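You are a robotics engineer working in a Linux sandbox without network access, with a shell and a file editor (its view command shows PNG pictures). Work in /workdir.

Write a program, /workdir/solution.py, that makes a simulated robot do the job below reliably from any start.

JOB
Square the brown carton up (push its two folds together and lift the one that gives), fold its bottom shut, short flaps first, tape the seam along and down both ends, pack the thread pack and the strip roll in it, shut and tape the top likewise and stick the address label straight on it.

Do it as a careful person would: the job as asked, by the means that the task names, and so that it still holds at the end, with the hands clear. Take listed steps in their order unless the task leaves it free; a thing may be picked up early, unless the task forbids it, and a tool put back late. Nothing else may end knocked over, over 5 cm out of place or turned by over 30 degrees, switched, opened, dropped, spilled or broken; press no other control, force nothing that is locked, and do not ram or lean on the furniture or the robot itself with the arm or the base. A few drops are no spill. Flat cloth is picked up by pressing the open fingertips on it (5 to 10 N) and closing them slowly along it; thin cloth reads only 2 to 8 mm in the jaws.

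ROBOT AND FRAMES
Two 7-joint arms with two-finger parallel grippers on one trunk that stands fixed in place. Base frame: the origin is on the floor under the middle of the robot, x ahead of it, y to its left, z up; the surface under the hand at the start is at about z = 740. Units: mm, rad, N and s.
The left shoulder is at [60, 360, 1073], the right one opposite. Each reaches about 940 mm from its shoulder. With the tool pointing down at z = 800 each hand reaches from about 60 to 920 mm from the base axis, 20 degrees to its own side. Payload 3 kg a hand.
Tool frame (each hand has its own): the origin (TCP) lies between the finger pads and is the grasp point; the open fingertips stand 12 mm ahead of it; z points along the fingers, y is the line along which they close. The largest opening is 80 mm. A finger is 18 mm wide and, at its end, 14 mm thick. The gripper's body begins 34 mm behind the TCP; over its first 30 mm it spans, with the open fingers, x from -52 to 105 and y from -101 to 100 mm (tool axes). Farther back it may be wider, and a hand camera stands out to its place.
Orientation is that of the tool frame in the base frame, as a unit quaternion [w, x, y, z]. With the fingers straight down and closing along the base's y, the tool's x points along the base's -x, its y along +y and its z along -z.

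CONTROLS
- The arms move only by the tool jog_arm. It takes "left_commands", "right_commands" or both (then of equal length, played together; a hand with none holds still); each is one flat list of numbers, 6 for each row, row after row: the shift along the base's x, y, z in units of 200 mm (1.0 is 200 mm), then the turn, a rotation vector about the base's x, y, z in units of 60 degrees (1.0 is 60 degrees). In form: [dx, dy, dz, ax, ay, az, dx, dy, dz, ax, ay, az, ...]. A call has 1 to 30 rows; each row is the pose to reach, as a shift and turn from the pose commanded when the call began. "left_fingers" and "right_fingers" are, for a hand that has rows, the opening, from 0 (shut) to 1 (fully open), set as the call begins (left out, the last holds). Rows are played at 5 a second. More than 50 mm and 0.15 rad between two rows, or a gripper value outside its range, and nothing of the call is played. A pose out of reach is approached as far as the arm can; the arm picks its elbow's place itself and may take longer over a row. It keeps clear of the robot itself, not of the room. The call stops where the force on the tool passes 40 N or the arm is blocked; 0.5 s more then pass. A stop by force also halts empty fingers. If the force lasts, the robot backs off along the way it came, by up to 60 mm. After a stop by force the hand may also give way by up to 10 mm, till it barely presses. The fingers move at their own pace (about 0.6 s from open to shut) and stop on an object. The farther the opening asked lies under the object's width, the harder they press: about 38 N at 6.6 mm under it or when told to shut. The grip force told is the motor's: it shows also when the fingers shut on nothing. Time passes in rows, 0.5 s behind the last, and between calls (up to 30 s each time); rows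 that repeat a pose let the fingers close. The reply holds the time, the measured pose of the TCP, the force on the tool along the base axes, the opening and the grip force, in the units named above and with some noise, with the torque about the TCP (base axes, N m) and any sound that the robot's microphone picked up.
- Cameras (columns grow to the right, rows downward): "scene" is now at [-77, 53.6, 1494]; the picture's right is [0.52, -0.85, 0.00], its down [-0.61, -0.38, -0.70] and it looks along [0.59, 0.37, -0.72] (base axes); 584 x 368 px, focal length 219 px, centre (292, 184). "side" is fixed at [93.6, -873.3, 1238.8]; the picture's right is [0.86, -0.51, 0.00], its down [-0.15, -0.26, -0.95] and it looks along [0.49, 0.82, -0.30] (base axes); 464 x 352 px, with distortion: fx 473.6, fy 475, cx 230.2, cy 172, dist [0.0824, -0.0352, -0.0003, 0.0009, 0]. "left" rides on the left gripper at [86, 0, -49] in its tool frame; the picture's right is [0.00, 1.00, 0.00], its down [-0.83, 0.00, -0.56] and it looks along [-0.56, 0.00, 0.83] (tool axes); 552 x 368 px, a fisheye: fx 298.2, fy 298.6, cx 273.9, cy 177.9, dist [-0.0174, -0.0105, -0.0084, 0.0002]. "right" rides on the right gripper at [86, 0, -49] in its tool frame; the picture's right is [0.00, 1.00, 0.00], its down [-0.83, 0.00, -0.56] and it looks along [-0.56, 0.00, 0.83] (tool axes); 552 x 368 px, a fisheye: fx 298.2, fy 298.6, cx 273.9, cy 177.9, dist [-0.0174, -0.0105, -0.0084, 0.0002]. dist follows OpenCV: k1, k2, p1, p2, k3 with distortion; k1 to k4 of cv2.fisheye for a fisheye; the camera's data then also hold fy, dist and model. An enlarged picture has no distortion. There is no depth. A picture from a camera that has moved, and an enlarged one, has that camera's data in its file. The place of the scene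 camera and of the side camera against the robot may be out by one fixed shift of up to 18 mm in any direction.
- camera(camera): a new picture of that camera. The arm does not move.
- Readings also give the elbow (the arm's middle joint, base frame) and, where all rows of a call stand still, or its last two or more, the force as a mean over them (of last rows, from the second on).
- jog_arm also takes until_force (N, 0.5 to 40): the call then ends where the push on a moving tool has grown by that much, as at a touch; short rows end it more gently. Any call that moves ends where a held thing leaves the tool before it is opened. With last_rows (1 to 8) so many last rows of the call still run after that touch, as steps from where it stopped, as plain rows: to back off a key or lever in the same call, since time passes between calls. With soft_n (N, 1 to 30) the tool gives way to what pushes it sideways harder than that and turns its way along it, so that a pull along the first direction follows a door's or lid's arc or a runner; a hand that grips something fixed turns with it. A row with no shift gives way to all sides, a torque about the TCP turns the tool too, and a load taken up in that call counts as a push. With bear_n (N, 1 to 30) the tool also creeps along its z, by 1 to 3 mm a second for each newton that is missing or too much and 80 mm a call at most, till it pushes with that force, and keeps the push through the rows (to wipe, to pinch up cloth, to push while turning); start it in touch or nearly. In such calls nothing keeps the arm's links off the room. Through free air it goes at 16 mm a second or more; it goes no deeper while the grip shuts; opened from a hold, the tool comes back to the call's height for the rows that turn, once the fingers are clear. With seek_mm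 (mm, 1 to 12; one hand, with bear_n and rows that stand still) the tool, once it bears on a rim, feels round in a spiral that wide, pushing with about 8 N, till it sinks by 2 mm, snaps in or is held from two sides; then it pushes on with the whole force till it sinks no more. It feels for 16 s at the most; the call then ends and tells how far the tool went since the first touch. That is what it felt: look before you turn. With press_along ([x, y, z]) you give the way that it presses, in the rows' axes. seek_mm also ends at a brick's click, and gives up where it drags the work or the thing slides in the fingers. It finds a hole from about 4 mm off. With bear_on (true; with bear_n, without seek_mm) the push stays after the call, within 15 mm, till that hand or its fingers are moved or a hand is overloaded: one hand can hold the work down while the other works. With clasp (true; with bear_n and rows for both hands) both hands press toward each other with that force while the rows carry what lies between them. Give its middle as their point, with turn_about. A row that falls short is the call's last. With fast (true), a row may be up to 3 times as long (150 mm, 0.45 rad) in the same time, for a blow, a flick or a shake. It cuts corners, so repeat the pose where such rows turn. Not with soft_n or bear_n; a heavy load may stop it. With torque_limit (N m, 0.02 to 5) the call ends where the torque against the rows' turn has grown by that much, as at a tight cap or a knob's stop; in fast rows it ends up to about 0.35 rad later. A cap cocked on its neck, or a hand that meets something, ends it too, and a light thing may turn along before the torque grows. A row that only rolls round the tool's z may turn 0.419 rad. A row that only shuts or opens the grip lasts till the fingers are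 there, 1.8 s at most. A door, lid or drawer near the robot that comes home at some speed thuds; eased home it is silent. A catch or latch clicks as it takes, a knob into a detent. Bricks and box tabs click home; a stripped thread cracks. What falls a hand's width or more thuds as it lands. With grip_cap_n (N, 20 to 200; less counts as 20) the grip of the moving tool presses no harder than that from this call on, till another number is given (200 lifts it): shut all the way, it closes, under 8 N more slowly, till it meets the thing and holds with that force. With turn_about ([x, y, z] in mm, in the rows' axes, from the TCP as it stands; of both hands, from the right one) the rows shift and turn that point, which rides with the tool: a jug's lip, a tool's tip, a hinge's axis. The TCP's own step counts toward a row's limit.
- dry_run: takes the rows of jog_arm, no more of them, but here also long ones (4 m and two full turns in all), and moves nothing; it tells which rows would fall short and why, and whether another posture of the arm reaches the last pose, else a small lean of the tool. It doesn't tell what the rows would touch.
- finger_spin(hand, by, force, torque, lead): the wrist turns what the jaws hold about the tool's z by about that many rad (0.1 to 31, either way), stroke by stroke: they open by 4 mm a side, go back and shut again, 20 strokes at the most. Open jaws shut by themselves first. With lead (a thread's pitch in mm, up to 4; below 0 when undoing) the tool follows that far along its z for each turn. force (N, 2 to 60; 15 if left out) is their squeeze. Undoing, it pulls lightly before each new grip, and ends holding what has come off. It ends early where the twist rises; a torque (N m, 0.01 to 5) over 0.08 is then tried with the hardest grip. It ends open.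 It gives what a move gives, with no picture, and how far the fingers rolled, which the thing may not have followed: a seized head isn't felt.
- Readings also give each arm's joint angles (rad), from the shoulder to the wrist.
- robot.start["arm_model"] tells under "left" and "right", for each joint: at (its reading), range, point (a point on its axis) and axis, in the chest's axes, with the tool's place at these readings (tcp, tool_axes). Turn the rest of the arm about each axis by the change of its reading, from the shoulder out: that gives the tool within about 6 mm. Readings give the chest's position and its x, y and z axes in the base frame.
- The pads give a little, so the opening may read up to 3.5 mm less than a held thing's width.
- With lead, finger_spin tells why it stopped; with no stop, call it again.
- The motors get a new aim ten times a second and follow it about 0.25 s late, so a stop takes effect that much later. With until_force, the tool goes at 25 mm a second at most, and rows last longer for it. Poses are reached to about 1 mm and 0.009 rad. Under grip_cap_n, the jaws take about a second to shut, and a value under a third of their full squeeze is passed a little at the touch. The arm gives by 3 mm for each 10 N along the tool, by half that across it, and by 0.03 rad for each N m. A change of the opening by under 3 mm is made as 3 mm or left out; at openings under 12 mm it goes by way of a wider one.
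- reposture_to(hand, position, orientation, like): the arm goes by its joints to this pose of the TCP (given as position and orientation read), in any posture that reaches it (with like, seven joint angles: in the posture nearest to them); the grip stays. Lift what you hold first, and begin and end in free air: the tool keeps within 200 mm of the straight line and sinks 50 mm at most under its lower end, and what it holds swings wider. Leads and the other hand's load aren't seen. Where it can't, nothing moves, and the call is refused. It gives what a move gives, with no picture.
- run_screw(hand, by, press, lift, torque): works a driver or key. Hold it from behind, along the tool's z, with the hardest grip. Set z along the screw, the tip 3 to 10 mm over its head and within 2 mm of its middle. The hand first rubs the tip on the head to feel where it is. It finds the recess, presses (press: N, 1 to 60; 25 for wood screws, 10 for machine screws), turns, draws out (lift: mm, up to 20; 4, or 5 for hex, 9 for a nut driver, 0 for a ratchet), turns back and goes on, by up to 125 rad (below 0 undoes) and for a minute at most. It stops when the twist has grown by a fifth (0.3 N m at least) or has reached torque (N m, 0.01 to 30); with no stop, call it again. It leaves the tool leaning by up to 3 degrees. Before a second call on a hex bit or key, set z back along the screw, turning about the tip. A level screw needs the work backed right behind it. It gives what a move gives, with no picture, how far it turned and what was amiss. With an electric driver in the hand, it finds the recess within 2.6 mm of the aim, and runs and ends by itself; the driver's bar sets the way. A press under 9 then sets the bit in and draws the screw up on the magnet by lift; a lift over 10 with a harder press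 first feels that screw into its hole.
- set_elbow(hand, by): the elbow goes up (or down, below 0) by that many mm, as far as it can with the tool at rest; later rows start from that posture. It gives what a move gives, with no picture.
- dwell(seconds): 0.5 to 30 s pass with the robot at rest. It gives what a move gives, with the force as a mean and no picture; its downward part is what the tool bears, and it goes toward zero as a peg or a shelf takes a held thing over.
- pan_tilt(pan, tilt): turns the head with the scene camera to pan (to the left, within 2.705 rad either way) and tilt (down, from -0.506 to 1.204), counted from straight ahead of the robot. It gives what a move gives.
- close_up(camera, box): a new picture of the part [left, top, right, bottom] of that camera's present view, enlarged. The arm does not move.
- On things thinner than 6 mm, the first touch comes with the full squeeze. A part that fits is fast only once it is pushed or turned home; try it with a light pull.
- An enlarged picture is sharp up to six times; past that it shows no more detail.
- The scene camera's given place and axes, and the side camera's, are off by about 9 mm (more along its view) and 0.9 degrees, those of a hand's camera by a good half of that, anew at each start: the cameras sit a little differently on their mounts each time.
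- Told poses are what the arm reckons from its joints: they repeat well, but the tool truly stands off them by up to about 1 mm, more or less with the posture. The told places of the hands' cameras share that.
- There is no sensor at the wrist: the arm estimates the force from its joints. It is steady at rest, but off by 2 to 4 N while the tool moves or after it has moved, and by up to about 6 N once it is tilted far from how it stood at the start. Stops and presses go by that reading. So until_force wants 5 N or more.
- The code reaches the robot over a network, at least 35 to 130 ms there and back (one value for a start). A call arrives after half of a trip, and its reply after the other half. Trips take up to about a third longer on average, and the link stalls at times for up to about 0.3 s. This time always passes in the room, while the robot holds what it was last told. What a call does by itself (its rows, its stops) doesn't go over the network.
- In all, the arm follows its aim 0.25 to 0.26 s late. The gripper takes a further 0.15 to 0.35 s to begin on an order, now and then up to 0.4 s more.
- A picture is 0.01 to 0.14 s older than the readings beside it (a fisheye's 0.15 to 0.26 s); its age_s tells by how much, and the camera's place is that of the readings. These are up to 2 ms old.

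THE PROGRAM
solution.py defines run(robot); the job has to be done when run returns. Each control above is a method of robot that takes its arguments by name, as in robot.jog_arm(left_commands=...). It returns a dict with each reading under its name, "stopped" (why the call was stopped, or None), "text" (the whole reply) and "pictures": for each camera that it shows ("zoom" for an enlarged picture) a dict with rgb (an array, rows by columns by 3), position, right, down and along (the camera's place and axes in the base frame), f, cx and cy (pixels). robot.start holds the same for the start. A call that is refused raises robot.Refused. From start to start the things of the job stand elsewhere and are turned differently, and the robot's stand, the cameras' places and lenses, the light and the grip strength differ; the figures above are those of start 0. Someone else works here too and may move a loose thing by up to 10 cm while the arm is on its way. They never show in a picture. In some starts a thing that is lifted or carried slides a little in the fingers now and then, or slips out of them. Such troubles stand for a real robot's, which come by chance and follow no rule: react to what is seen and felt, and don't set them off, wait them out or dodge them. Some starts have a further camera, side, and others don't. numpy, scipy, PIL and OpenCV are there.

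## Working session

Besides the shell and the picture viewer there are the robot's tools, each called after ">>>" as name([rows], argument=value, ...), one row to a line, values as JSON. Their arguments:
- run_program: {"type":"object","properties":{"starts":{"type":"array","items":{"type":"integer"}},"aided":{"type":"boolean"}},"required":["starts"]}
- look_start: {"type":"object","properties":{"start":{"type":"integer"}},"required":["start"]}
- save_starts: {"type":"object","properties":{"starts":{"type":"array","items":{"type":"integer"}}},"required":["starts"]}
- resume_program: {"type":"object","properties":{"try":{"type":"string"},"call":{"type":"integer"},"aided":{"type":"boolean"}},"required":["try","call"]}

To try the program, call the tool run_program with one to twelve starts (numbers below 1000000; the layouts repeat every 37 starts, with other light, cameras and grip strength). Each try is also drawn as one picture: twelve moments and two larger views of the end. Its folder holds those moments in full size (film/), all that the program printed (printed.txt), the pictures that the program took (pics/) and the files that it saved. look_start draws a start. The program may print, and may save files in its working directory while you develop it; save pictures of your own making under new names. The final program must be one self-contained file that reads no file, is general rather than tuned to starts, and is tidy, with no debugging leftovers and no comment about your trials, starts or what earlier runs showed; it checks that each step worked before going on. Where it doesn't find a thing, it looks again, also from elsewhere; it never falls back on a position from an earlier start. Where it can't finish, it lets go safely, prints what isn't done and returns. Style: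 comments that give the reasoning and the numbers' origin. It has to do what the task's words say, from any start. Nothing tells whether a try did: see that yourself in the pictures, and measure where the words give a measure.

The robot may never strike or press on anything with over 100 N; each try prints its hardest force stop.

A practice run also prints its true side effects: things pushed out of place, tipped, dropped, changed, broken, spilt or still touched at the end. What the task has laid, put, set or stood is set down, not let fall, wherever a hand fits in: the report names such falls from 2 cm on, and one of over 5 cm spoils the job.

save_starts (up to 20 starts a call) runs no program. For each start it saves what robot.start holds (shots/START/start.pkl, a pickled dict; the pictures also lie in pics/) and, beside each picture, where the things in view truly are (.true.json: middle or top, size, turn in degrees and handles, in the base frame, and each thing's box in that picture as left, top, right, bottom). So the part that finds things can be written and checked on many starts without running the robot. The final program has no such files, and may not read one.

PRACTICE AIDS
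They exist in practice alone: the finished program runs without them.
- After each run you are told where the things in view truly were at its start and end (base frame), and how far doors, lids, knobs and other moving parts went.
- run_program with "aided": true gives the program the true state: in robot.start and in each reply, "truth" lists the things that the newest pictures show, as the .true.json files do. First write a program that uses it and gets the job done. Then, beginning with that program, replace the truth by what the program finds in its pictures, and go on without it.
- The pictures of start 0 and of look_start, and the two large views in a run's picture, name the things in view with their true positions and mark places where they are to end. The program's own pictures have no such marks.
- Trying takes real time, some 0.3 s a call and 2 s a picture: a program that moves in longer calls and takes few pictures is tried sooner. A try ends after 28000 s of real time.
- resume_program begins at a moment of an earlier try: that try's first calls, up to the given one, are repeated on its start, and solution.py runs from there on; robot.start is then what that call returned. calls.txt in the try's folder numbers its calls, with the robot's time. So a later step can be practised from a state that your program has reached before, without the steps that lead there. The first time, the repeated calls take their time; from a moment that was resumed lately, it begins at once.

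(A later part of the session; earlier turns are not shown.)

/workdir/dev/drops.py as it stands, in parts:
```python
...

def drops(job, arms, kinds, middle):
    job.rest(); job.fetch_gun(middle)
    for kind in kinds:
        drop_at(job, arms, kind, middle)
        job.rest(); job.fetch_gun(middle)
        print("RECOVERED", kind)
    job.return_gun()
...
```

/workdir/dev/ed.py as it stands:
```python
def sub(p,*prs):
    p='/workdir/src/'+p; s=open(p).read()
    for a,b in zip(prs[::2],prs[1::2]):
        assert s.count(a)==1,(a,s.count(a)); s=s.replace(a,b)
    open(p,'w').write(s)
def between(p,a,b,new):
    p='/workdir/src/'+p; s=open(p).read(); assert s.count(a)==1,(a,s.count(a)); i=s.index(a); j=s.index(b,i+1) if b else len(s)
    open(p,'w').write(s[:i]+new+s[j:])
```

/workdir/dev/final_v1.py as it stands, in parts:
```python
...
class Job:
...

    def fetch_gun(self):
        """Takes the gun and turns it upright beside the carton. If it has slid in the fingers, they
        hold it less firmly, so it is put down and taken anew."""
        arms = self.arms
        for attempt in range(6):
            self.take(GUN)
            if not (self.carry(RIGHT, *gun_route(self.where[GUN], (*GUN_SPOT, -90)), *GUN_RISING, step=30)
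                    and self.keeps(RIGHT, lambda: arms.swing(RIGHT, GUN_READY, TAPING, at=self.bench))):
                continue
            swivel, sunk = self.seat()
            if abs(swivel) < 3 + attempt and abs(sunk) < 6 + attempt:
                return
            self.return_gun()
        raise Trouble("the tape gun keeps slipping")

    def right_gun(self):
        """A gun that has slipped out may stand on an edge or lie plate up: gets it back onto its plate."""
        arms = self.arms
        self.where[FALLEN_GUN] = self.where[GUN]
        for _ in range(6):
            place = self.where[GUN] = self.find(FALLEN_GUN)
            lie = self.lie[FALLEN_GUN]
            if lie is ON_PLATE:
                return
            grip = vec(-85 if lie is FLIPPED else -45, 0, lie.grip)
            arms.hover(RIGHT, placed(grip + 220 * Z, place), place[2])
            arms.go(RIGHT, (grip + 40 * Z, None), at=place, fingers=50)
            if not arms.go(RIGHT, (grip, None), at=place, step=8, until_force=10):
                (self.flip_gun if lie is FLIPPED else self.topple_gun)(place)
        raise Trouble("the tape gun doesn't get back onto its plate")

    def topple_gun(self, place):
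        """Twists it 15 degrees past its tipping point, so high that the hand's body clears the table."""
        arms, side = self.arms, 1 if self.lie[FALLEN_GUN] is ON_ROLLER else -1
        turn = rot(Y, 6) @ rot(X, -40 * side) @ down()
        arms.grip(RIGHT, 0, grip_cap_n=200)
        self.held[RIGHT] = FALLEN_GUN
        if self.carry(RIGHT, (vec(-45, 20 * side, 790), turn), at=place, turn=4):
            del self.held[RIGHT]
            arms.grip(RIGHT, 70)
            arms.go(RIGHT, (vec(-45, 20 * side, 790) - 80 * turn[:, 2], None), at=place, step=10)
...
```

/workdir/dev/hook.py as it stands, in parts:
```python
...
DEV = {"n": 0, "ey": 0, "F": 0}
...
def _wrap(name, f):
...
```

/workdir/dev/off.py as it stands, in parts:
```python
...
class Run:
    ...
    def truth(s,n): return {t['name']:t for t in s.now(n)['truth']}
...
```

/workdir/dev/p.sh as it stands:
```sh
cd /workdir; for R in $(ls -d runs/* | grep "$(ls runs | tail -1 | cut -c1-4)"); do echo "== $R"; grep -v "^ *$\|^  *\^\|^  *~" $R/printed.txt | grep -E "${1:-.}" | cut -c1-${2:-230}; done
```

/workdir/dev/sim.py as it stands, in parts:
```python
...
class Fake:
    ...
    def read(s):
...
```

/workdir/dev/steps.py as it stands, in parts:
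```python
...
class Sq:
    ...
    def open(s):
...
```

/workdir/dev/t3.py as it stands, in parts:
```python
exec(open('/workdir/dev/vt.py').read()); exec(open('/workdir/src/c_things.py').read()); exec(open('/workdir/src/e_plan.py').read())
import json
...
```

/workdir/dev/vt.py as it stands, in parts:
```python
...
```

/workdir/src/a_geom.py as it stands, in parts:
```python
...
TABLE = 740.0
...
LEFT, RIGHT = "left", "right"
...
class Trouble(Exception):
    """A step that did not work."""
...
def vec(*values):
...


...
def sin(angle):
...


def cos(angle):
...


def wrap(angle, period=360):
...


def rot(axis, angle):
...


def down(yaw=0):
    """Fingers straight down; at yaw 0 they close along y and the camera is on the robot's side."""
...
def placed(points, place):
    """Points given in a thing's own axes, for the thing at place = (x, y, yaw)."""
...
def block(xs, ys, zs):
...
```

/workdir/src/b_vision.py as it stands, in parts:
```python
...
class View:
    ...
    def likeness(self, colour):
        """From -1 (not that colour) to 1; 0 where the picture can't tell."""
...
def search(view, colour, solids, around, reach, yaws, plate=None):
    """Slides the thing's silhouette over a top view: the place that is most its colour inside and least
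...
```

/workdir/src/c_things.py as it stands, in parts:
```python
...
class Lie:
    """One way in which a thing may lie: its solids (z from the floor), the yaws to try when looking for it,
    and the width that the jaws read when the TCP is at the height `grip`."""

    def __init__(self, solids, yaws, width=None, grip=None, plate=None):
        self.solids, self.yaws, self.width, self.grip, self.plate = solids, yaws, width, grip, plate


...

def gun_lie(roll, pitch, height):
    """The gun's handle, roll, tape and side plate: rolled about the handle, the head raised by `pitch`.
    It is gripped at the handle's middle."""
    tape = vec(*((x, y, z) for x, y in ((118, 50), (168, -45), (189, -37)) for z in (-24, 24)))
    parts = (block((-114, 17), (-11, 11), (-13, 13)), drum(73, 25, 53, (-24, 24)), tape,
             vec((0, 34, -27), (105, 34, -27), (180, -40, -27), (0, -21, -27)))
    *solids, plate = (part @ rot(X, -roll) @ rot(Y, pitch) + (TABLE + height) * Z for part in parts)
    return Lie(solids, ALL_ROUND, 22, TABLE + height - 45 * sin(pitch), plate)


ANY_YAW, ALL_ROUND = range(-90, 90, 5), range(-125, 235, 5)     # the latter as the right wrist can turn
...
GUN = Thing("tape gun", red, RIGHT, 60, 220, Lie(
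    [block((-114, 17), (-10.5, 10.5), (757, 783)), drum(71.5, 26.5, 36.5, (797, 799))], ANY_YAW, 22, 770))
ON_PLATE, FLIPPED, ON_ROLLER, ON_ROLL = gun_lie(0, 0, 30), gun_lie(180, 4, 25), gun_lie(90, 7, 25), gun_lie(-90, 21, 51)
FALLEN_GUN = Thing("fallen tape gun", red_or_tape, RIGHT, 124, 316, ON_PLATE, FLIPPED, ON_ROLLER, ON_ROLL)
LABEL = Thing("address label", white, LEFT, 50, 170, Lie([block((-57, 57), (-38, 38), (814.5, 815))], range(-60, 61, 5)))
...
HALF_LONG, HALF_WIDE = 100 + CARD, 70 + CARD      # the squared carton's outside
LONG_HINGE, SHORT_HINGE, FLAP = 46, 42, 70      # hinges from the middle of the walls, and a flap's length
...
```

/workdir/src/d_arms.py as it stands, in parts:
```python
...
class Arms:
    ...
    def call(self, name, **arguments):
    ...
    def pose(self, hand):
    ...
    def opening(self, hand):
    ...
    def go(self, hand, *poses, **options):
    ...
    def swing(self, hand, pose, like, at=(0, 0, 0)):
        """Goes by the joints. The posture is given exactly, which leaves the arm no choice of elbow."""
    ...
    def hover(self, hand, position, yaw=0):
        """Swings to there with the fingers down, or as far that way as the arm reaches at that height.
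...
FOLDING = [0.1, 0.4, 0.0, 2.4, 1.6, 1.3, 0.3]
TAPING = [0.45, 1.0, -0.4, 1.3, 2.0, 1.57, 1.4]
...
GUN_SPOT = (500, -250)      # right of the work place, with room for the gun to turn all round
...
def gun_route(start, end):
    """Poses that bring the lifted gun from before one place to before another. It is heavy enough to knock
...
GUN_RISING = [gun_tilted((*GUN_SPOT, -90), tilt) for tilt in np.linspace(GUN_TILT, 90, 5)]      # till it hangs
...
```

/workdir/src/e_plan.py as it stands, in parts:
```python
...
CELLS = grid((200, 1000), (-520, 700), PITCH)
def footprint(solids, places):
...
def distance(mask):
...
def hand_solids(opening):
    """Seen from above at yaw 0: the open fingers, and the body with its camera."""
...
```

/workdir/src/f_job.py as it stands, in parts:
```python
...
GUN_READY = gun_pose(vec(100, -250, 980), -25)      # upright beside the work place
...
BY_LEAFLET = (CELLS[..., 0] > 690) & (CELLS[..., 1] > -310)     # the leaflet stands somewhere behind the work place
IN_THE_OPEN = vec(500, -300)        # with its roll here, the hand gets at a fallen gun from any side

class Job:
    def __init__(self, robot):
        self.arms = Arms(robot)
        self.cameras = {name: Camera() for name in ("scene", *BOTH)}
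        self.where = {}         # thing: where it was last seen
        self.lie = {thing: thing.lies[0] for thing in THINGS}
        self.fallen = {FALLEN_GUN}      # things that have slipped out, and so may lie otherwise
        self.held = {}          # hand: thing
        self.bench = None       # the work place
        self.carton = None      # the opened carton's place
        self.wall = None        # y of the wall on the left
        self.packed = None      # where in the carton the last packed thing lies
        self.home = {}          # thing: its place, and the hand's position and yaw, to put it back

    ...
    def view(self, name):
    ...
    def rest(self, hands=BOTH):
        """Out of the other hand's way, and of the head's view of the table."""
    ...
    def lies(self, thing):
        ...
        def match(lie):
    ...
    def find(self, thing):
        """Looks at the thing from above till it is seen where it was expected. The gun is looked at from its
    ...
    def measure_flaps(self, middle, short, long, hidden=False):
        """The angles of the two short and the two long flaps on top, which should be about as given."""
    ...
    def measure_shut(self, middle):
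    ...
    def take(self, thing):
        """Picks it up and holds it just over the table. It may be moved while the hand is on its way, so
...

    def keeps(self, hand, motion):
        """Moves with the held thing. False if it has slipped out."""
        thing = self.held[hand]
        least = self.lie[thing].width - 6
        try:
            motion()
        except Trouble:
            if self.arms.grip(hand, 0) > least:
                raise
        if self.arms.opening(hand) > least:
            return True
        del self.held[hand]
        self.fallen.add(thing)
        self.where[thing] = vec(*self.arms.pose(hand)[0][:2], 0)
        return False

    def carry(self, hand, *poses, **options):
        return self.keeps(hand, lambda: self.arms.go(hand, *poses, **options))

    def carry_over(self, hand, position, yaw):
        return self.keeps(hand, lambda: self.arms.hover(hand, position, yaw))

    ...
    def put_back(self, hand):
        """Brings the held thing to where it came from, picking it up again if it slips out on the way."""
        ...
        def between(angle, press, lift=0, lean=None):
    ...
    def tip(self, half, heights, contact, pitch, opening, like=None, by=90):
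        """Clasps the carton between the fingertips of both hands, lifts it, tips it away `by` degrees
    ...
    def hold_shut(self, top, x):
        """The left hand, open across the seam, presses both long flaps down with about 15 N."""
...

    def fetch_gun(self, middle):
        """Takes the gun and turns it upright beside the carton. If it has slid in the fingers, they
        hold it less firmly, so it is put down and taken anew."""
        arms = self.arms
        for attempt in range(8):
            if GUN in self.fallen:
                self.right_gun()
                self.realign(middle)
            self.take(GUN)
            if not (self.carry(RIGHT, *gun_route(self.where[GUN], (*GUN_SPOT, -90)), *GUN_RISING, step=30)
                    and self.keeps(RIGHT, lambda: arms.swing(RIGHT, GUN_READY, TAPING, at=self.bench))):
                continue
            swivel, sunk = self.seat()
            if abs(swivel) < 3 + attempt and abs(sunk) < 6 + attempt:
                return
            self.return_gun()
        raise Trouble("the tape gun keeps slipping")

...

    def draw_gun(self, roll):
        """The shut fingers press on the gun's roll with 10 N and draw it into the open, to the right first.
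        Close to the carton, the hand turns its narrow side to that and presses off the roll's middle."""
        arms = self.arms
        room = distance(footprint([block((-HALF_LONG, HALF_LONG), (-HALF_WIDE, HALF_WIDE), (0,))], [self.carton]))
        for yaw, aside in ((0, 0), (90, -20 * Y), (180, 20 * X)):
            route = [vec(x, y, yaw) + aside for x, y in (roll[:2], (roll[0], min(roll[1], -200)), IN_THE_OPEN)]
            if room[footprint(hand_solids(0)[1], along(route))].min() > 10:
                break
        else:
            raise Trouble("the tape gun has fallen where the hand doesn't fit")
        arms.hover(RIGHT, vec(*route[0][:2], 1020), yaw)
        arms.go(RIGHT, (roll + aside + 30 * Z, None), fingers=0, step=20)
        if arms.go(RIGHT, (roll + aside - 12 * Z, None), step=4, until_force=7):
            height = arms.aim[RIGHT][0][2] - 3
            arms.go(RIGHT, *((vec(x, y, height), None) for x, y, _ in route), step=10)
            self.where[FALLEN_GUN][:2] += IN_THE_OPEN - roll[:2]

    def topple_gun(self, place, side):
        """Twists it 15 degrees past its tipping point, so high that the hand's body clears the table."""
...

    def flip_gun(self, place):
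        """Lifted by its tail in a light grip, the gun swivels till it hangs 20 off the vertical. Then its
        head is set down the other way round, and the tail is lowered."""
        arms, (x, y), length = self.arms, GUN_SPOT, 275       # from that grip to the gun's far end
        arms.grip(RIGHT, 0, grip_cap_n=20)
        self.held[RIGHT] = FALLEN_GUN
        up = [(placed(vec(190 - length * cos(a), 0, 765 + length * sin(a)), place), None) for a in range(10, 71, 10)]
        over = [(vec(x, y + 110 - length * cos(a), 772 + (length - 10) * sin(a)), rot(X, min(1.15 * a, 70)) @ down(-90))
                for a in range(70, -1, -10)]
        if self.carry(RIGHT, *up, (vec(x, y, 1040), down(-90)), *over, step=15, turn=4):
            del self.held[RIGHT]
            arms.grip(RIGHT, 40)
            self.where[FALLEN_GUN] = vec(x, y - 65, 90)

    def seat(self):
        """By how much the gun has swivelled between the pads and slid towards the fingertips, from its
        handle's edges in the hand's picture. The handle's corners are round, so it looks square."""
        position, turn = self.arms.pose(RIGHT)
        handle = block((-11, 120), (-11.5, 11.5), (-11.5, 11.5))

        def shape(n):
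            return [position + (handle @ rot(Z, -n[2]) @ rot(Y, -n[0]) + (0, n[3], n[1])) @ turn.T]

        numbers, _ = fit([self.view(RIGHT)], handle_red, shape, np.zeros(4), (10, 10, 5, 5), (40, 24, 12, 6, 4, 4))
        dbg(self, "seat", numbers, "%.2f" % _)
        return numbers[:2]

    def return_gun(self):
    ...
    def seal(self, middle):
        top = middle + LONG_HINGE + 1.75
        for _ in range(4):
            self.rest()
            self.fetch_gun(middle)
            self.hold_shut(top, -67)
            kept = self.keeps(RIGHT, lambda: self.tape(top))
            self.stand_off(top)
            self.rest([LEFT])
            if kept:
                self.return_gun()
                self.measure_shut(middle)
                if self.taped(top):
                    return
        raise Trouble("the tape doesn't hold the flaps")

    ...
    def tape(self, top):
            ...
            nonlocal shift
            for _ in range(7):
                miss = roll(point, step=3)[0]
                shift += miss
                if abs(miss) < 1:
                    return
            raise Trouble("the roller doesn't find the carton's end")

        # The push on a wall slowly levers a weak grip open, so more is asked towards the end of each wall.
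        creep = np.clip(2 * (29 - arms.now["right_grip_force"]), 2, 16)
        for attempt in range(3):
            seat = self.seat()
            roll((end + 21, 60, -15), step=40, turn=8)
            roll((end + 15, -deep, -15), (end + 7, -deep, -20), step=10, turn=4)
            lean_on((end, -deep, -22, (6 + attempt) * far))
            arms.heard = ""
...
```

```bash
cd /workdir; sh dev/p.sh "KINDS|DROP|RECOVERED|FAILED|SLIP|DRAW|FLIP|TOPPLE|REFUSED|stopped in" 150 | sed 's/ bbf.*//; s/; the commanded pose.*//' | awk '{printf "%s%s", ($1=="=="?"\n":" | "), $0}' | sed 's/  */ /g' | cut -c1-1300
```

```text
== runs/109_start1 | KINDS ['back2', 'rise1', 'back', 'far'] | DROP back2 @ 289 t=540 | #303 DRAW [596.2 -55.4 806. ] [2.2 4. 4.9] | RECOVERED back2 | DROP rise1 @ 336 t=638 | #354 TOPPLE | RECOVERED rise1 | DROP back @ 391 t=741 | #406 DRAW [674.7 -72.7 806. ] [2.5 1.9 5.7] | RECOVERED back | DROP far @ 458 t=877 | #473 DRAW [718.2 -83.2 809.7] [2. 2. 2.1] | FAILED after the right hand doesn't reach its pose @ 485
== runs/109_start11 | KINDS ['back', 'far2', 'back2', 'rise1'] | DROP back @ 266 t=511 | #281 DRAW [654.3 -89.9 806. ] [1.7 3.1 7.5] | RECOVERED back | DROP far2 @ 333 t=647 | #348 DRAW [656.6 67.7 806. ] [0.7 1. 6. ] | REFUSED after #376 reposture_to right [656.6768830332746, -190.0, 1120.0367545550275] it found no way there; nothing moved | FAILED after it found no way there; nothing moved @ 376
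== runs/109_start14 | KINDS ['back2', 'far2', 'back', 'ready'] | DROP back2 @ 306 t=556 | #320 DRAW [ 663.1 -206. 809.7] [1.7 1.1 6. ] | FAILED after the right hand doesn't reach its pose @ 333
== runs/109_start18 | #78 jog_arm stopped in row 5 (left hand): the held thing left the tool | #79 SLIP left [391.4 229.1 922.8] [-0. -0. -1.] after 4.4 s | KINDS ['ready', 'back', 'rise1', 'far'] | DROP ready @ 286 t=527 | #300 DRAW [ 674. -232.4 809.7] [2.1 1.1 4.1] | FAILED after the right hand doesn't reach its pose @ 313
== runs/109_start22 | KINDS ['back2', 'ready', 'rise0', 'farlow'] | DROP back2 @ 265 t=514 | #280 DRAW [602.1 -52.4 806. ] [2.7 1.5 4.6] | RECOVERED back2 | DROP ready @ 312 t=611 | #338 DRAW [ 590. -212. 858.5] [4.1 0.6 3.9] | #348 SLIP right [ 565.6 -171. 790.2] [ 0.6 -0.3 -0.8] after 2.9 s | #348 TOPPLE | #366 SLIP right [ 570.1 -189.3 789.8] [ 0.5 -0.3 -0.8] after 2.8 s | #366 TOPPLE | FAILED after the tape gun isn't to be seen @ 455
== runs/109_start24 | KINDS ['farlow', 'ready', 'back2', 'back'] | DROP farlow @ 289 t=546 | #304 DRAW [630.5 71. 858.5] [1.3 3.2 1.5] | #317 DRAW [ 630.8 -124.3 809.7] [0.8 1.8 6.4] | FAILED after the right hand doesn't reach its pose @ 330
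== runs/109_start27 | KINDS ['rise1', 'far', 'back', 'rise0'] | DROP rise1 @ 303 t=540 | #317 TOPPLE | RECOVERED rise1 | DROP far @ 354 t=634 | #369 DRAW [687.8 125.7 806. ] [0.5 0. 2.1] | #402 DRAW [686.5 121.7 806. ] [2.5 0.5 0.4] | #435 DRAW [684.3 116.8 806. ] [1.2 0. 0.7] | #464 DRAW [690. 124. 806.] [4.3 1.9 7.7] | RECOVERED far | DROP back @ 500 t=940 | FAILED after the tape gun has fallen where the hand doesn't fit @ 510
== runs/109_start3 | KINDS ['rise0', 'ready', 'back', 'far'] | DROP rise0 @ 261 t=505 | RECOVERED rise0 | DROP ready @ 298 t=572 | #310 jog_arm stopped in row 10 (right hand): the force on the tool passed its limit at 40 N (the readings are from after the stop); the commanded po | <run_path>.Trouble: stopped in row 10 (right hand): the force on the tool passed its limit at 40 N (the readings are from after the stop); the command | FAILED after stopped in row 10 (right hand): the force on the tool passed its limit at 40 N (the readings are from after the stop)
== runs/109_start30 | KINDS ['back', 'far', 'ready', 'back2'] | DROP back @ 233 t=453 | FAILED after the tape gun has fallen where the hand doesn't fit @ 243
== runs/109_start33 | KINDS ['back', 'ready', 'far2', 'rise0'] | DROP back @ 258 t=490 | FAILED after the tape gun has fallen where the hand doesn't fit @ 268
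== runs/109_start6 | KINDS ['ready', 'rise0', 'far', 'back'] | DROP ready @ 233 t=450 | #247 DRAW [ 751.7 -239.1 809.7] [3.1 1.1 2.2] | FAILED after the right hand doesn't reach its pose @ 260
== runs/109_start8 | #73 jog_arm stopped in row 3 (left hand): the held thing left the tool | #74 jog_arm stopped in row 1 (left hand): the held thing left the tool | <run_path>.Trouble: stopped in row 3 (left hand): the held thing left the tool | <run_path>.Trouble: stopped in row 1 (left hand): the held thing left the tool | FAILED draw the flat carton to the work place stopped in row 1 (left hand): the held thing left the tool | KINDS ['rise0', 'rise1', 'far', 'back2'] | DROP rise0 @ 95 t=139
```

```bash
cd /workdir; cat dev/lg.py | head -20; for r in "109_start8 70 75" "109_start6 256 260" "109_start3 308 310"; do python3 dev/lg.py $r | cut -c1-200; done; grep -h "spot fallen" runs/109_start3/printed.txt | tail -2;  grep "spot fallen\|survey fallen" runs/109_start22/printed.txt | tail -22 | cut -c1-110 | head -14; grep "spot fallen" runs/109_start27/printed.txt | sed -n 5,14p | cut -c1-110; grep -h "out of reach" runs/109_start*/printed.txt | cut -c1-220
```

```text
import sys,json,glob
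L=[json.loads(l) for l in open(glob.glob(f'/workdir/runs/{sys.argv[1]}*')[0]+'/log.jsonl')]
for l in L:
    r=l['r']
    if int(sys.argv[2])<=l['n']<=int(sys.argv[3]) and l['name'] not in('camera','dwell'):
        print(l['n'],l['name'][:3],*[ '%s %s F%s o%s'%(h[0].upper(),r[h+'_position'],r[h+'_force'],r[h+'_opening']) for h in('left','right') if h+'_commands' in l['args'] or l['args'].get('hand')==h],(r['stopped'] or '')[:60])
71 jog L [648.4, 175.1, 787.8] F[0.2, 0.3, 0.5] o70.0 
72 jog L [648.4, 175.4, 788.0] F[0.3, 0.3, 0.7] o52.1 
73 jog L [648.7, 175.2, 812.8] F[1.5, -1.3, 0.5] o46.5 stopped in row 3 (left hand): the held thing left the tool; 
74 jog L [648.7, 175.3, 812.9] F[1.5, -1.3, 0.4] o28.4 stopped in row 1 (left hand): the held thing left the tool; 
75 jog L [648.1, 175.5, 860.6] F[0.6, 0.5, -0.5] o0.3 
256 jog R [664.5, -312.5, 761.6] F[0.0, -0.6, -0.6] o22.0 
257 jog R [527.6, -324.3, 1002.9] F[0.9, 0.6, -3.6] o22.0 
258 jog R [498.4, -256.9, 1038.2] F[0.7, 1.0, -4.4] o22.0 
259 jog R [499.3, -243.1, 1034.6] F[1.8, 0.5, -5.4] o22.0 
260 jog R [499.4, -242.6, 1034.6] F[1.8, 0.6, -5.7] o22.0 
309 rep R [574.4, -130.5, 1020.0] F[-0.3, -0.3, 1.2] o80.0 
310 jog R [574.3, -130.0, 878.7] F[0.4, -0.7, 0.7] o7.7 stopped in row 10 (right hand): the force on the tool passed
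  #304 spot fallen tape gun [ 586.9 -205.6   85. ] lie0 tilt90 share 1.00 err [  4.7 -50.2   7. ]
  #308 spot fallen tape gun [ 585.9 -206.6   80. ] lie0 tilt90 share 1.00 err [  3.7 -51.2   2. ]
  #271 spot fallen tape gun [666.1  -2.9 200. ] lie0 tilt0 share 0.97 err [ 0.7 -2.7  0. ]
  #275 spot fallen tape gun [662.1  -3.9 200. ] lie0 tilt0 share 0.97 err [-3.3 -3.7  0. ]
  #285 spot fallen tape gun [ 565.  -249.5  200. ] lie0 tilt0 share 0.97 err [ 0.7 -3.4  0. ]
  #318 spot fallen tape gun [ 619.6 -118.9 -125. ] lie0 tilt90 share 0.97 err [10.2 89.7 42. ]
  #322 spot fallen tape gun [ 657.6 -167.9  215. ] lie3 tilt90 share 0.97 err [48.2 40.7 22. ]
  #326 spot fallen tape gun [ 623.6 -123.9  230. ] lie0 tilt90 share 0.97 err [14.2 84.7 37. ]
  #330 spot fallen tape gun [ 652.6 -163.9  220. ] lie3 tilt90 share 0.97 err [43.2 44.7 27. ]
  #334 spot fallen tape gun [ 639.6 -152.9  230. ] lie3 tilt90 share 0.97 err [30.2 55.7 37. ]
  #343 spot fallen tape gun [ 560.6 -220.9 -120. ] lie3 tilt90 share 0.97 err [ 42.1  75.7 -43. ]
  #353 spot fallen tape gun [ 570.6 -238.   225. ] lie3 tilt90 share 0.97 err [52.2 58.6 32. ]
  #357 spot fallen tape gun [ 551.6 -206.   230. ] lie0 tilt90 share 0.97 err [33.2 90.6 37. ]
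  #361 spot fallen tape gun [ 556.6 -237.   230. ] lie3 tilt90 share 0.97 err [38.2 59.6 37. ]
  #371 spot fallen tape gun [ 572.1 -226.3  230. ] lie3 tilt90 share 0.97 err [53.7 70.3 37. ]
  #375 spot fallen tape gun [ 553.1 -206.3  230. ] lie0 tilt90 share 0.97 err [34.7 90.3 37. ]
  #364 spot fallen tape gun [733.3 188.  215. ] lie0 tilt28 share 1.00 err [-2.5 18.8 11. ]
  #374 spot fallen tape gun None lie0 tiltNone share 1.00 
  #393 spot fallen tape gun [730. 200. 215.] lie0 tilt26 share 1.00 err [-7.5 34.9 12. ]
  #397 spot fallen tape gun [732. 184. 215.] lie0 tilt26 share 1.00 err [-5.5 18.9 12. ]
  #407 spot fallen tape gun None lie0 tilt23 share 1.00 
  #426 spot fallen tape gun [736. 191. 210.] lie0 tilt23 share 1.00 err [-4.1 33.2 11. ]
  #430 spot fallen tape gun [735. 175. 210.] lie0 tilt23 share 1.00 err [-5.1 17.2 11. ]
  #440 spot fallen tape gun None lie0 tiltNone share 1.00 
  #459 spot fallen tape gun [754. 167. 195.] lie0 tilt0 share 1.00 err [1.6 1.6 2. ]
  #469 spot fallen tape gun [ 533. -216.  230.] lie0 tilt0 share 1.00 err [-1.2  1.3  1. ]
  #94 set_elbow left hand out of reach, approached as far as the arm can: row 1
  #96 set_elbow left hand out of reach, approached as far as the arm can: row 1
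  #100 set_elbow left hand out of reach, approached as far as the arm can: row 1
  #484 jog_arm right hand out of reach, approached as far as the arm can: row 19 (row 19: joint 2, 7 at its end (1 is at the shoulder); short by 2.0 mm and 0.087 rad)
  #94 set_elbow left hand out of reach, approached as far as the arm can: row 1
  #96 set_elbow left hand out of reach, approached as far as the arm can: row 1
  #98 set_elbow left hand out of reach, approached as far as the arm can: row 1
  #100 set_elbow left hand out of reach, approached as far as the arm can: row 1
  #102 set_elbow left hand out of reach, approached as far as the arm can: row 1
  #94 set_elbow left hand out of reach, approached as far as the arm can: row 1
  #96 set_elbow left hand out of reach, approached as far as the arm can: row 1
  #98 set_elbow left hand out of reach, approached as far as the arm can: row 1
  #102 set_elbow left hand out of reach, approached as far as the arm can: row 1
  #332 jog_arm right hand out of reach, approached as far as the arm can: row 7 (row 7: joint 2, 7 at its end (1 is at the shoulder); short by 2.0 mm and 0.087 rad)
  #118 set_elbow left hand out of reach, approached as far as the arm can: row 1
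  #120 set_elbow left hand out of reach, approached as far as the arm can: row 1
  #122 set_elbow left hand out of reach, approached as far as the arm can: row 1
  #124 set_elbow left hand out of reach, approached as far as the arm can: row 1
  #312 jog_arm right hand out of reach, approached as far as the arm can: row 7 (row 7: joint 2, 7 at its end (1 is at the shoulder); short by 2.0 mm and 0.087 rad)
  #94 set_elbow left hand out of reach, approached as far as the arm can: row 1
  #96 set_elbow left hand out of reach, approached as far as the arm can: row 1
  #98 set_elbow left hand out of reach, approached as far as the arm can: row 1
  #100 set_elbow left hand out of reach, approached as far as the arm can: row 1
  #102 set_elbow left hand out of reach, approached as far as the arm can: row 1
  #94 set_elbow left hand out of reach, approached as far as the arm can: row 1
  #96 set_elbow left hand out of reach, approached as far as the arm can: row 1
  #99 set_elbow left hand out of reach, approached as far as the arm can: row 1
  #101 set_elbow left hand out of reach, approached as far as the arm can: row 1
  #329 jog_arm right hand out of reach, approached as far as the arm can: row 7 (row 7: joint 2, 7 at its end (1 is at the shoulder); short by 2.0 mm and 0.087 rad)
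  #140 set_elbow left hand out of reach, approached as far as the arm can: row 1
  #65 set_elbow left hand out of reach, approached as far as the arm can: row 1
  #67 set_elbow left hand out of reach, approached as far as the arm can: row 1
  #69 set_elbow left hand out of reach, approached as far as the arm can: row 1
  #73 set_elbow left hand out of reach, approached as far as the arm can: row 1
  #65 set_elbow left hand out of reach, approached as far as the arm can: row 1
  #67 set_elbow left hand out of reach, approached as far as the arm can: row 1
  #70 set_elbow left hand out of reach, approached as far as the arm can: row 1
  #65 set_elbow left hand out of reach, approached as far as the arm can: row 1
  #67 set_elbow left hand out of reach, approached as far as the arm can: row 1
  #69 set_elbow left hand out of reach, approached as far as the arm can: row 1
  #71 set_elbow left hand out of reach, approached as far as the arm can: row 1
  #259 jog_arm right hand out of reach, approached as far as the arm can: row 9 (row 9: joint 2, 7 at its end (1 is at the shoulder); short by 2.0 mm and 0.087 rad)
```

```bash
cd /workdir; cat > /tmp/t1.py <<'E'
exec(open('dev/off.py').read())
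for name,n in (('109_start3',308),('109_start22',322),('109_start22',375),('107_start14',350),('109_start27',364),('109_start22',285)):
    R=Run(name); g=R.truth(n)['red tape gun']; print(name,n,{k:g[k] for k in ('centre','yaw','tilt','handles','size') if k in g}, R.pic[n][0])
E
python3 /tmp/t1.py; ls runs/109_start3/pics | tail -4; ls runs/109_start3/film | tail -4; cat dev/mont.py
```

```text
109_start3 308 {'centre': [589.0, -157.0, 827.0], 'yaw': 168.0, 'tilt': 90, 'handles': [[637.0, -167.0, 908.0]], 'size': [307.0, 125.0, 58.0]} /workdir/runs/109_start3/pics/352_right
109_start22 322 {'centre': [617.0, -208.0, 827.0], 'yaw': -167.0, 'tilt': 90, 'handles': [[664.0, -196.0, 908.0]], 'size': [307.0, 125.0, 58.0]} /workdir/runs/109_start22/pics/367_right
109_start22 375 {'centre': [526.0, -295.0, 827.0], 'yaw': -167.0, 'tilt': 90, 'handles': [[573.0, -284.0, 908.0]], 'size': [307.0, 125.0, 58.0]} /workdir/runs/109_start22/pics/423_right
107_start14 350 {'centre': [593.0, -288.0, 789.0], 'yaw': -179.0, 'tilt': 90, 'handles': [[687.0, -286.0, 772.0]], 'size': [307.0, 125.0, 58.0]} /workdir/runs/107_start14/pics/400_right
109_start27 364 {'centre': [715.0, 142.0, 801.0], 'yaw': -156.0, 'tilt': 28, 'handles': [[787.0, 192.0, 838.0]], 'size': [307.0, 125.0, 58.0]} /workdir/runs/109_start27/pics/412_right
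109_start22 285 {'centre': [535.0, -276.0, 769.0], 'yaw': -160.0, 'tilt': 0, 'handles': [[617.0, -227.0, 769.0]], 'size': [307.0, 125.0, 58.0]} /workdir/runs/109_start22/pics/328_right
348_right.json
348_right.png
352_right.json
352_right.png
08_280s.png
09_397s.png
10_492s.png
11_596s.png
import sys,glob
from PIL import Image, ImageDraw
# usage: mont.py out cols scale files...
out,cols,sc=sys.argv[1],int(sys.argv[2]),float(sys.argv[3]); fs=sys.argv[4:]
ims=[Image.open(f).convert('RGB') for f in fs]
ims=[im.resize((int(im.width*sc),int(im.height*sc)),Image.LANCZOS) for im in ims]
w=max(i.width for i in ims); h=max(i.height for i in ims)
M=Image.new('RGB',(w*cols,h*((len(ims)+cols-1)//cols)))
for i,im in enumerate(ims):
    ImageDraw.Draw(im).text((3,3),fs[i].split('/')[-1][:-4],fill=(255,255,0))
    M.paste(im,((i%cols)*w,(i//cols)*h))
M.save(out)
```

```bash
cd /workdir; python3 dev/mont.py dev/m.png 2 0.9 runs/109_start3/pics/352_right.png runs/109_start22/pics/423_right.png runs/109_start27/pics/412_right.png runs/107_start14/pics/400_right.png
```

```text
(no output)
```

View /workdir/dev/m.png

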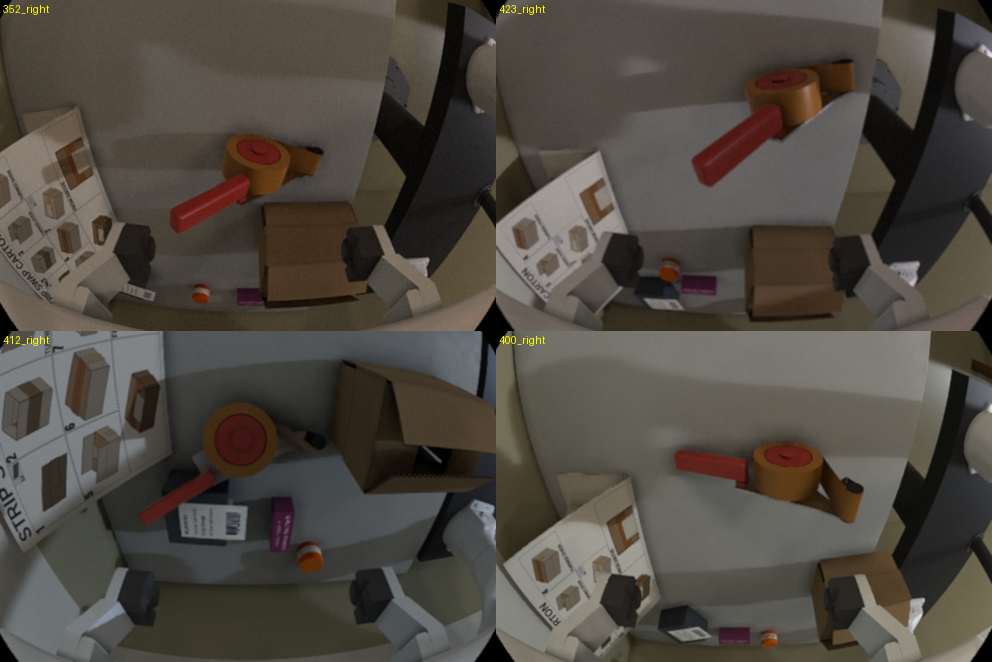

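```bash
cd /workdir; cat > /tmp/e4.py <<'E'
exec(open('dev/ed.py').read())
sub('c_things.py',
'''def gun_lie(roll, pitch, height):
    """The gun's handle, roll, tape and side plate: rolled about the handle, the head raised by `pitch`.
    It is gripped at the handle's middle."""
''', '''def gun_lie(roll, pitch, height, back):
    """The gun's handle, roll, tape and side plate: rolled about the handle, the head raised by `pitch`.
    It is gripped so far `back` along the handle."""
''',
'''    return Lie(solids, ALL_ROUND, 22, TABLE + height - 45 * sin(pitch), plate)
''', '''    return Lie(solids, ALL_ROUND, 22, TABLE + height - back * sin(pitch), plate, back * cos(pitch))
''',
'''    and the width that the jaws read when the TCP is at the height `grip`."""

    def __init__(self, solids, yaws, width=None, grip=None, plate=None):
        self.solids, self.yaws, self.width, self.grip, self.plate = solids, yaws, width, grip, plate
''', '''    and the width that the jaws read when the TCP is at the height `grip`, `back` behind its origin."""

    def __init__(self, solids, yaws, width=None, grip=None, plate=None, back=0):
        self.solids, self.yaws, self.width, self.grip, self.plate, self.back = solids, yaws, width, grip, plate, back
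''',
'''ON_PLATE, FLIPPED, ON_ROLLER, ON_ROLL = gun_lie(0, 0, 30), gun_lie(180, 4, 25), gun_lie(90, 7, 25), gun_lie(-90, 21, 51)
''', '''ON_PLATE, FLIPPED, ON_HEAD = gun_lie(0, 0, 30, 0), gun_lie(180, 4, 25, 85), gun_lie(-90, -48, 126, 85)
ON_ROLLER, ON_ROLL = gun_lie(90, 7, 25, 45), gun_lie(-90, 21, 51, 45)
''', 'ON_PLATE, FLIPPED, ON_ROLLER, ON_ROLL)', 'ON_PLATE, FLIPPED, ON_ROLLER, ON_ROLL, ON_HEAD)')
between('f_job.py', '    def keeps(', '    def carry(', '''    def keeps(self, hand, motion):
        """Moves with the held thing. False if it has slipped out."""
        arms, thing, trouble = self.arms, self.held[hand], None
        least = self.lie[thing].width - 6
        try:
            motion()
        except Trouble as stop:
            trouble = stop
        if trouble or arms.opening(hand) < least:
            # Empty fingers may have been halted, and each move is stopped till they have shut.
            arms.call("jog_arm", **{hand + "_commands": [0.0] * 6, hand + "_fingers": 0})
            arms.call("dwell", seconds=1.5)
        if arms.opening(hand) < least:
            del self.held[hand]
            self.fallen.add(thing)
            self.where[thing] = vec(*arms.pose(hand)[0][:2], 0)
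        elif trouble:
            raise trouble
        return hand in self.held

''')
between('f_job.py', '    def fetch_gun(', '    def draw_gun(', '''    def fetch_gun(self):
        """Takes the gun and turns it upright beside the carton. If it has slid in the fingers, they hold it
        less firmly, and if it has fallen, the arm may be twisted: then it is put back and taken anew."""
        arms = self.arms
        for attempt in range(8):
            if GUN in self.fallen:
                self.take(GUN)
                self.put_back(RIGHT)
                self.measure_struck()
                self.realign()
                self.rest()
            self.take(GUN)
            if not (self.carry(RIGHT, *gun_route(self.where[GUN], (*GUN_SPOT, -90)), *GUN_RISING, step=30)
                    and self.keeps(RIGHT, lambda: arms.swing(RIGHT, GUN_READY, TAPING, at=self.bench))):
                continue
            swivel, sunk = self.seat()
            if abs(swivel) < 3 + attempt and abs(sunk) < 6 + attempt:
                return
            self.return_gun()
        raise Trouble("the tape gun keeps slipping")

    def measure_struck(self):
        """The carton's place after the gun may have hit it, its long flaps being taped or not."""
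        self.measure_flaps(self.middle, 90, 60, hidden=True)

    def realign(self):
        """Sets the carton back if it has been shoved off the work place."""
        if np.any(np.abs(self.carton - self.bench) > (30, 30, 10)):
            self.rest()
            self.tip(HALF_WIDE, self.middle + vec(0, 10, 1), (0, 26), 0, 50, FOLDING, by=0)
            self.measure_struck()

    def right_gun(self):
        """A gun that has slipped out may lie cramped, stand on an edge or lie plate up: gets it back
        onto its plate, in the open."""
        arms = self.arms
        self.measure_struck()
        self.rest([LEFT])
        by_carton = CELLS[..., 1] > min(placed(CARTON_PLAN, self.carton)[:, 1].min(), self.bench[1] - HALF_WIDE) - 15
        self.where[FALLEN_GUN] = self.where[GUN]
        for _ in range(10):
            place = self.where[GUN] = self.find(FALLEN_GUN)
            lie = self.lie[FALLEN_GUN]
            grip, roll = vec(-lie.back, 0, lie.grip), placed(lie.solids[1], place)
            side = {ON_ROLLER: 1, ON_ROLL: -1}.get(lie, 0)      # where the hand leans out to topple it
            hand = [part + grip for part in (*hand_solids(50)[1], block((-45, 45), (0, 215 * side), (0,)))]
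            cramped = by_carton | BY_LEAFLET & (np.linalg.norm(roll.mean(0)[:2] - IN_THE_OPEN) > 100)
            if lie is not ON_HEAD and (footprint([*lie.solids, *hand], [place]) & cramped).any():
                self.draw_gun(vec(*roll.mean(0)[:2], roll[:, 2].max() + 12))
            elif lie is ON_PLATE:
                self.fallen.remove(GUN)
                return
            else:
                arms.hover(RIGHT, placed(vec(-lie.back, 0, max(lie.grip + 100, 960)), place), place[2])
                arms.grip(RIGHT, 50)
                if not arms.go(RIGHT, (grip, None), at=place, step=8, until_force=10):
                    self.topple_gun(place, side) if side else self.flip_gun(place)
        raise Trouble("the tape gun doesn't get back onto its plate")

''')
between('f_job.py', '    def flip_gun(', '    def seat(', '''    def flip_gun(self, place):
        """Lifted by its tail in a light grip, the gun swivels till it hangs 20 off the vertical. Then its
        head is set down the other way round, and the tail is lowered."""
        arms, (x, y), length = self.arms, GUN_SPOT, 275       # from that grip to the gun's far end
        arms.grip(RIGHT, 0, grip_cap_n=20)
        self.held[RIGHT] = FALLEN_GUN
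        arc = [placed(vec(190 - length * cos(a), 0, 765 + length * sin(a)), place) for a in range(10, 71, 10)]
        up = [(p, None) for p in (*arc, vec(arc[-1][0], min(arc[-1][1], -200), 1040), vec(x, y, 1060))
              if p[2] > self.lie[FALLEN_GUN].grip]
        over = [(vec(x, y + 110 - length * cos(a), 772 + (length - 10) * sin(a)), rot(X, min(1.15 * a, 70)) @ down(-90))
                for a in range(70, -1, -10)]
        if (self.carry(RIGHT, *up, step=15) and self.carry_over(RIGHT, vec(x, y, 1060), -90)
                and self.carry(RIGHT, *over, step=15, turn=4)):
            del self.held[RIGHT]
            arms.grip(RIGHT, 40)
            self.where[FALLEN_GUN] = vec(x, y - 65, 90)

''')
sub('f_job.py',
'''        room = distance(footprint([block((-HALF_LONG, HALF_LONG), (-HALF_WIDE, HALF_WIDE), (0,))], [self.carton]))
''', '''        room = distance(footprint([CARTON_PLAN], [self.carton]))
''',
'''        arms.hover(RIGHT, vec(*route[0][:2], 1020), yaw)
        arms.go(RIGHT, (roll + aside + 30 * Z, None), fingers=0, step=20)
        if arms.go(RIGHT, (roll + aside - 12 * Z, None), step=4, until_force=7):
''', '''        arms.hover(RIGHT, vec(*route[0][:2], 1020), yaw)
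        arms.go(RIGHT, (vec(*route[0][:2], 930), None), fingers=0, step=15)
        if arms.go(RIGHT, (roll + aside - 12 * Z, None), step=4, until_force=8):
''',
'''IN_THE_OPEN = vec''', '''CARTON_PLAN = block((-HALF_LONG, HALF_LONG), (-HALF_WIDE, HALF_WIDE), (0,))
IN_THE_OPEN = vec''',
'''        self.wall = None ''', '''        self.middle = None      # the height of its middle while it is taped
        self.wall = None ''',
'''        top = middle + LONG_HINGE + 1.75
        for _ in range(4):
            self.rest()
            self.fetch_gun(middle)
            self.hold_shut(top, -67)
''', '''        self.middle, top = middle, middle + LONG_HINGE + 1.75
        for _ in range(4):
            self.rest()
            self.fetch_gun()
''',
'''                self.measure_shut(middle)
''', '''                self.measure_shut(middle)
                self.realign()
''',
'''        # The push on a wall slowly levers''', '''        self.hold_shut(top, -67)
        # The push on a wall slowly levers''')
E
python3 /tmp/e4.py; sed -i 's/job.fetch_gun(middle)/job.fetch_gun()/; s/^def drops(job, arms, kinds, middle):/def drops(job, arms, kinds, middle):\n    job.middle = middle/' dev/drops.py
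cat >> dev/drops.py <<'E'
_wrap("tip", lambda job, r, *a, **k: k.get("by") == 0 and print("  #%d REALIGN" % DEV["n"]))
E
grep -n "spot fallen" runs/109_start11/printed.txt | tail -1 | cut -c1-100
cat > /tmp/t2.py <<'E'
exec(open('dev/off.py').read())
import re
np.set_printoptions(precision=1,suppress=True)
for name in ('109_start3','109_start22','109_start1','107_start14'):
    R=Run(name)
    ns=[int(re.match(r' *#(\d+)',l).group(1)) for l in open('runs/%s/printed.txt'%name) if 'spot fallen' in l and 'None' not in l][:9]
    for n in ns[::2]:
        v=R.view(n); g=R.truth(n)['red tape gun']; out=[]
        for lie in FALLEN_GUN.lies:
            p=vec(*g['centre'][:2],0)+(40,30,0)
            for span in (200,20): p,m=search(v,red_or_tape,lie.solids,p,span,lie.yaws,lie.plate)
            out.append((m,p,lie))
        m,p,lie=max(out,key=lambda o:o[0]); h=placed(vec(-lie.back*56/85 if lie is ON_HEAD else -56,0,0),p)[:2]-g['handles'][0][:2]
        print(name,n,g['tilt'],g['centre'][2],FALLEN_GUN.lies.index(lie),np.round([o[0] for o in out],2).tolist(),h,wrap(p[2]-g['yaw']))
E
python3 /tmp/t2.py
```

```text
66:  #353 spot fallen tape gun [ 532.8 -229.   225. ] lie0 tilt0 share 1.00 err [ 2.  -0.1 -2. ]
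109_start3 268 0 769.0 0 [0.7799999713897705, 0.38999998569488525, 0.5899999737739563, 0.5, 0.5600000023841858] [ 2.9 -1.2] -1.0
109_start3 304 90 827.0 4 [0.6499999761581421, 0.44999998807907104, 0.46000000834465027, 0.5699999928474426, 0.8700000047683716] [ 0.2 -0.7] -3.0
109_start22 271 0 769.0 0 [0.800000011920929, 0.4099999964237213, 0.5400000214576721, 0.6700000166893005, 0.6800000071525574] [-1.4 -0.8] 0.0
109_start22 285 0 769.0 0 [0.7400000095367432, 0.38999998569488525, 0.49000000953674316, 0.6000000238418579, 0.5299999713897705] [-2.4 -3.8] 0.0
109_start22 322 90 827.0 3 [0.4300000071525574, 0.4000000059604645, 0.5199999809265137, 0.5699999928474426, 0.46000000834465027] [40.9 61.1] 22.0
109_start22 330 90 827.0 3 [0.4399999976158142, 0.4000000059604645, 0.5, 0.5600000023841858, 0.46000000834465027] [31.9 65. ] 27.0
109_start22 343 90 827.0 4 [0.5099999904632568, 0.3400000035762787, 0.5099999904632568, 0.5099999904632568, 0.7799999713897705] [-4.1 -5.5] -3.0
109_start1 295 0 769.0 0 [0.8299999833106995, 0.4099999964237213, 0.5400000214576721, 0.6600000262260437, 0.6800000071525574] [-2.4 -0.8] 0.0
109_start1 308 0 769.0 0 [0.75, 0.3799999952316284, 0.49000000953674316, 0.6000000238418579, 0.49000000953674316] [ 0.6 -0.8] 0.0
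109_start1 347 90 789.0 3 [0.6299999952316284, 0.38999998569488525, 0.4300000071525574, 0.7799999713897705, 0.5400000214576721] [1. 0.] -1.0
109_start1 363 0 769.0 0 [0.7699999809265137, 0.4099999964237213, 0.550000011920929, 0.5199999809265137, 0.5899999737739563] [-1.1 -2.1] 1.0
109_start1 401 0 769.0 0 [0.7599999904632568, 0.38999998569488525, 0.5, 0.5899999737739563, 0.5199999809265137] [-1.9 -0.3] 2.0
107_start14 332 90 789.0 3 [0.6299999952316284, 0.4099999964237213, 0.4300000071525574, 0.7599999904632568, 0.5400000214576721] [1.1 0.3] -2.0
107_start14 346 90 789.0 3 [0.6299999952316284, 0.38999998569488525, 0.4300000071525574, 0.699999988079071, 0.5899999737739563] [1. 0.] -1.0
107_start14 359 90 789.0 3 [0.6200000047683716, 0.41999998688697815, 0.41999998688697815, 0.6899999976158142, 0.5600000023841858] [2. 1.] -2.0
107_start14 372 90 789.0 3 [0.6100000143051147, 0.4000000059604645, 0.41999998688697815, 0.7400000095367432, 0.550000011920929] [1. 3.] 1.0
107_start14 385 90 789.0 3 [0.6100000143051147, 0.4099999964237213, 0.41999998688697815, 0.7300000190734863, 0.550000011920929] [1. 3.] 0.0
```

```bash
cd /workdir; cat > /tmp/t3.py <<'E'
exec(open('dev/off.py').read())
np.set_printoptions(precision=1,suppress=True)
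R=Run('109_start22')
for n in (318,322,326,330,334,353,357):
    v=R.view(n); g=R.truth(n)['red tape gun']; h=g['handles'][0]
    true=vec(*(vec(*h[:2])+37*vec(cos(g['yaw']),sin(g['yaw']))),0)
    o=[]
    for spans,off in (((20,),(0,0,0)),((200,20),(60,60,0)),((200,70,20),(60,60,0)),((200,70,20),(-100,-100,0))):
        p=true+off
        for span in spans: p,m=search(v,red_or_tape,ON_HEAD.solids,p,span,ON_HEAD.yaws,ON_HEAD.plate)
        o.append('%.2f %s'%(m,p-true))
    print(n,v.position,true,*o,sep=' | ')
print(R.pic[322][0],R.pic[330][0])
E
python3 /tmp/t3.py
```

```text
318 | [ 656.8 -399.8 1159. ] | [ 627.9 -204.3    0. ] | 0.80 [ -2.  -2. 190.] | 0.79 [ -4.  -4. 190.] | 0.78 [ -2.  -2. 190.] | 0.79 [ -3.  -3. 190.]
322 | [ 619.8 -329.  1158.8] | [ 627.9 -204.3    0. ] | 0.54 [ -2.  -2. 190.] | 0.57 [-25. -22.  50.] | 0.57 [-23. -23.  50.] | 0.58 [-21. -21.  50.]
326 | [ 657.5 -377.6 1159.4] | [ 627.9 -204.3    0. ] | 0.79 [ -5.  -2. 190.] | 0.78 [ -4.  -4. 190.] | 0.77 [ -2.  -2. 190.] | 0.78 [ -3.  -3. 190.]
330 | [ 623.5 -334.1 1158.8] | [ 627.9 -204.3    0. ] | 0.55 [ -5.  -5. 190.] | 0.57 [-22. -22.  50.] | 0.57 [-23. -23.  50.] | 0.58 [-18. -18.  50.]
334 | [ 652.8 -373.9 1158.9] | [ 627.9 -204.3    0. ] | 0.76 [ -5.  -5. 190.] | 0.77 [ -4.  -1. 190.] | 0.76 [ -2.  -2. 190.] | 0.75 [ -3.  -3. 190.]
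353 | [ 565.6 -380.9 1159.3] | [ 536.9 -292.3    0. ] | 0.72 [ -5.  -2. 190.] | 0.72 [  2.   2. 195.] | 0.72 [ -2.  -2. 190.] | 0.72 [ -3.   0. 190.]
357 | [ 570.6 -448.  1159. ] | [ 536.9 -292.3    0. ] | 0.79 [ -2.  -2. 190.] | 0.79 [ -4.  -1. 190.] | 0.78 [ -2.  -5. 190.] | 0.78 [ -3.  -3. 195.]
/workdir/runs/109_start22/pics/367_right /workdir/runs/109_start22/pics/375_right
```

```bash
cd /workdir; cat > /tmp/t4.py <<'E'
exec(open('dev/off.py').read())
R=Run('109_start22'); ims=[]
for n in (322,326):
    v=R.view(n); im=np.clip(v.data['rgb']*1.4,0,255).astype(np.uint8)[40:260,150:400]
    l=np.dstack([(v.likeness(red_or_tape)+1)*127]*3).astype(np.uint8)[40:260,150:400]; ims+= [im,l]
cv2.imwrite('dev/m.png',np.hstack(ims)[...,::-1])
E
python3 /tmp/t4.py
```

```text
(no output)
```

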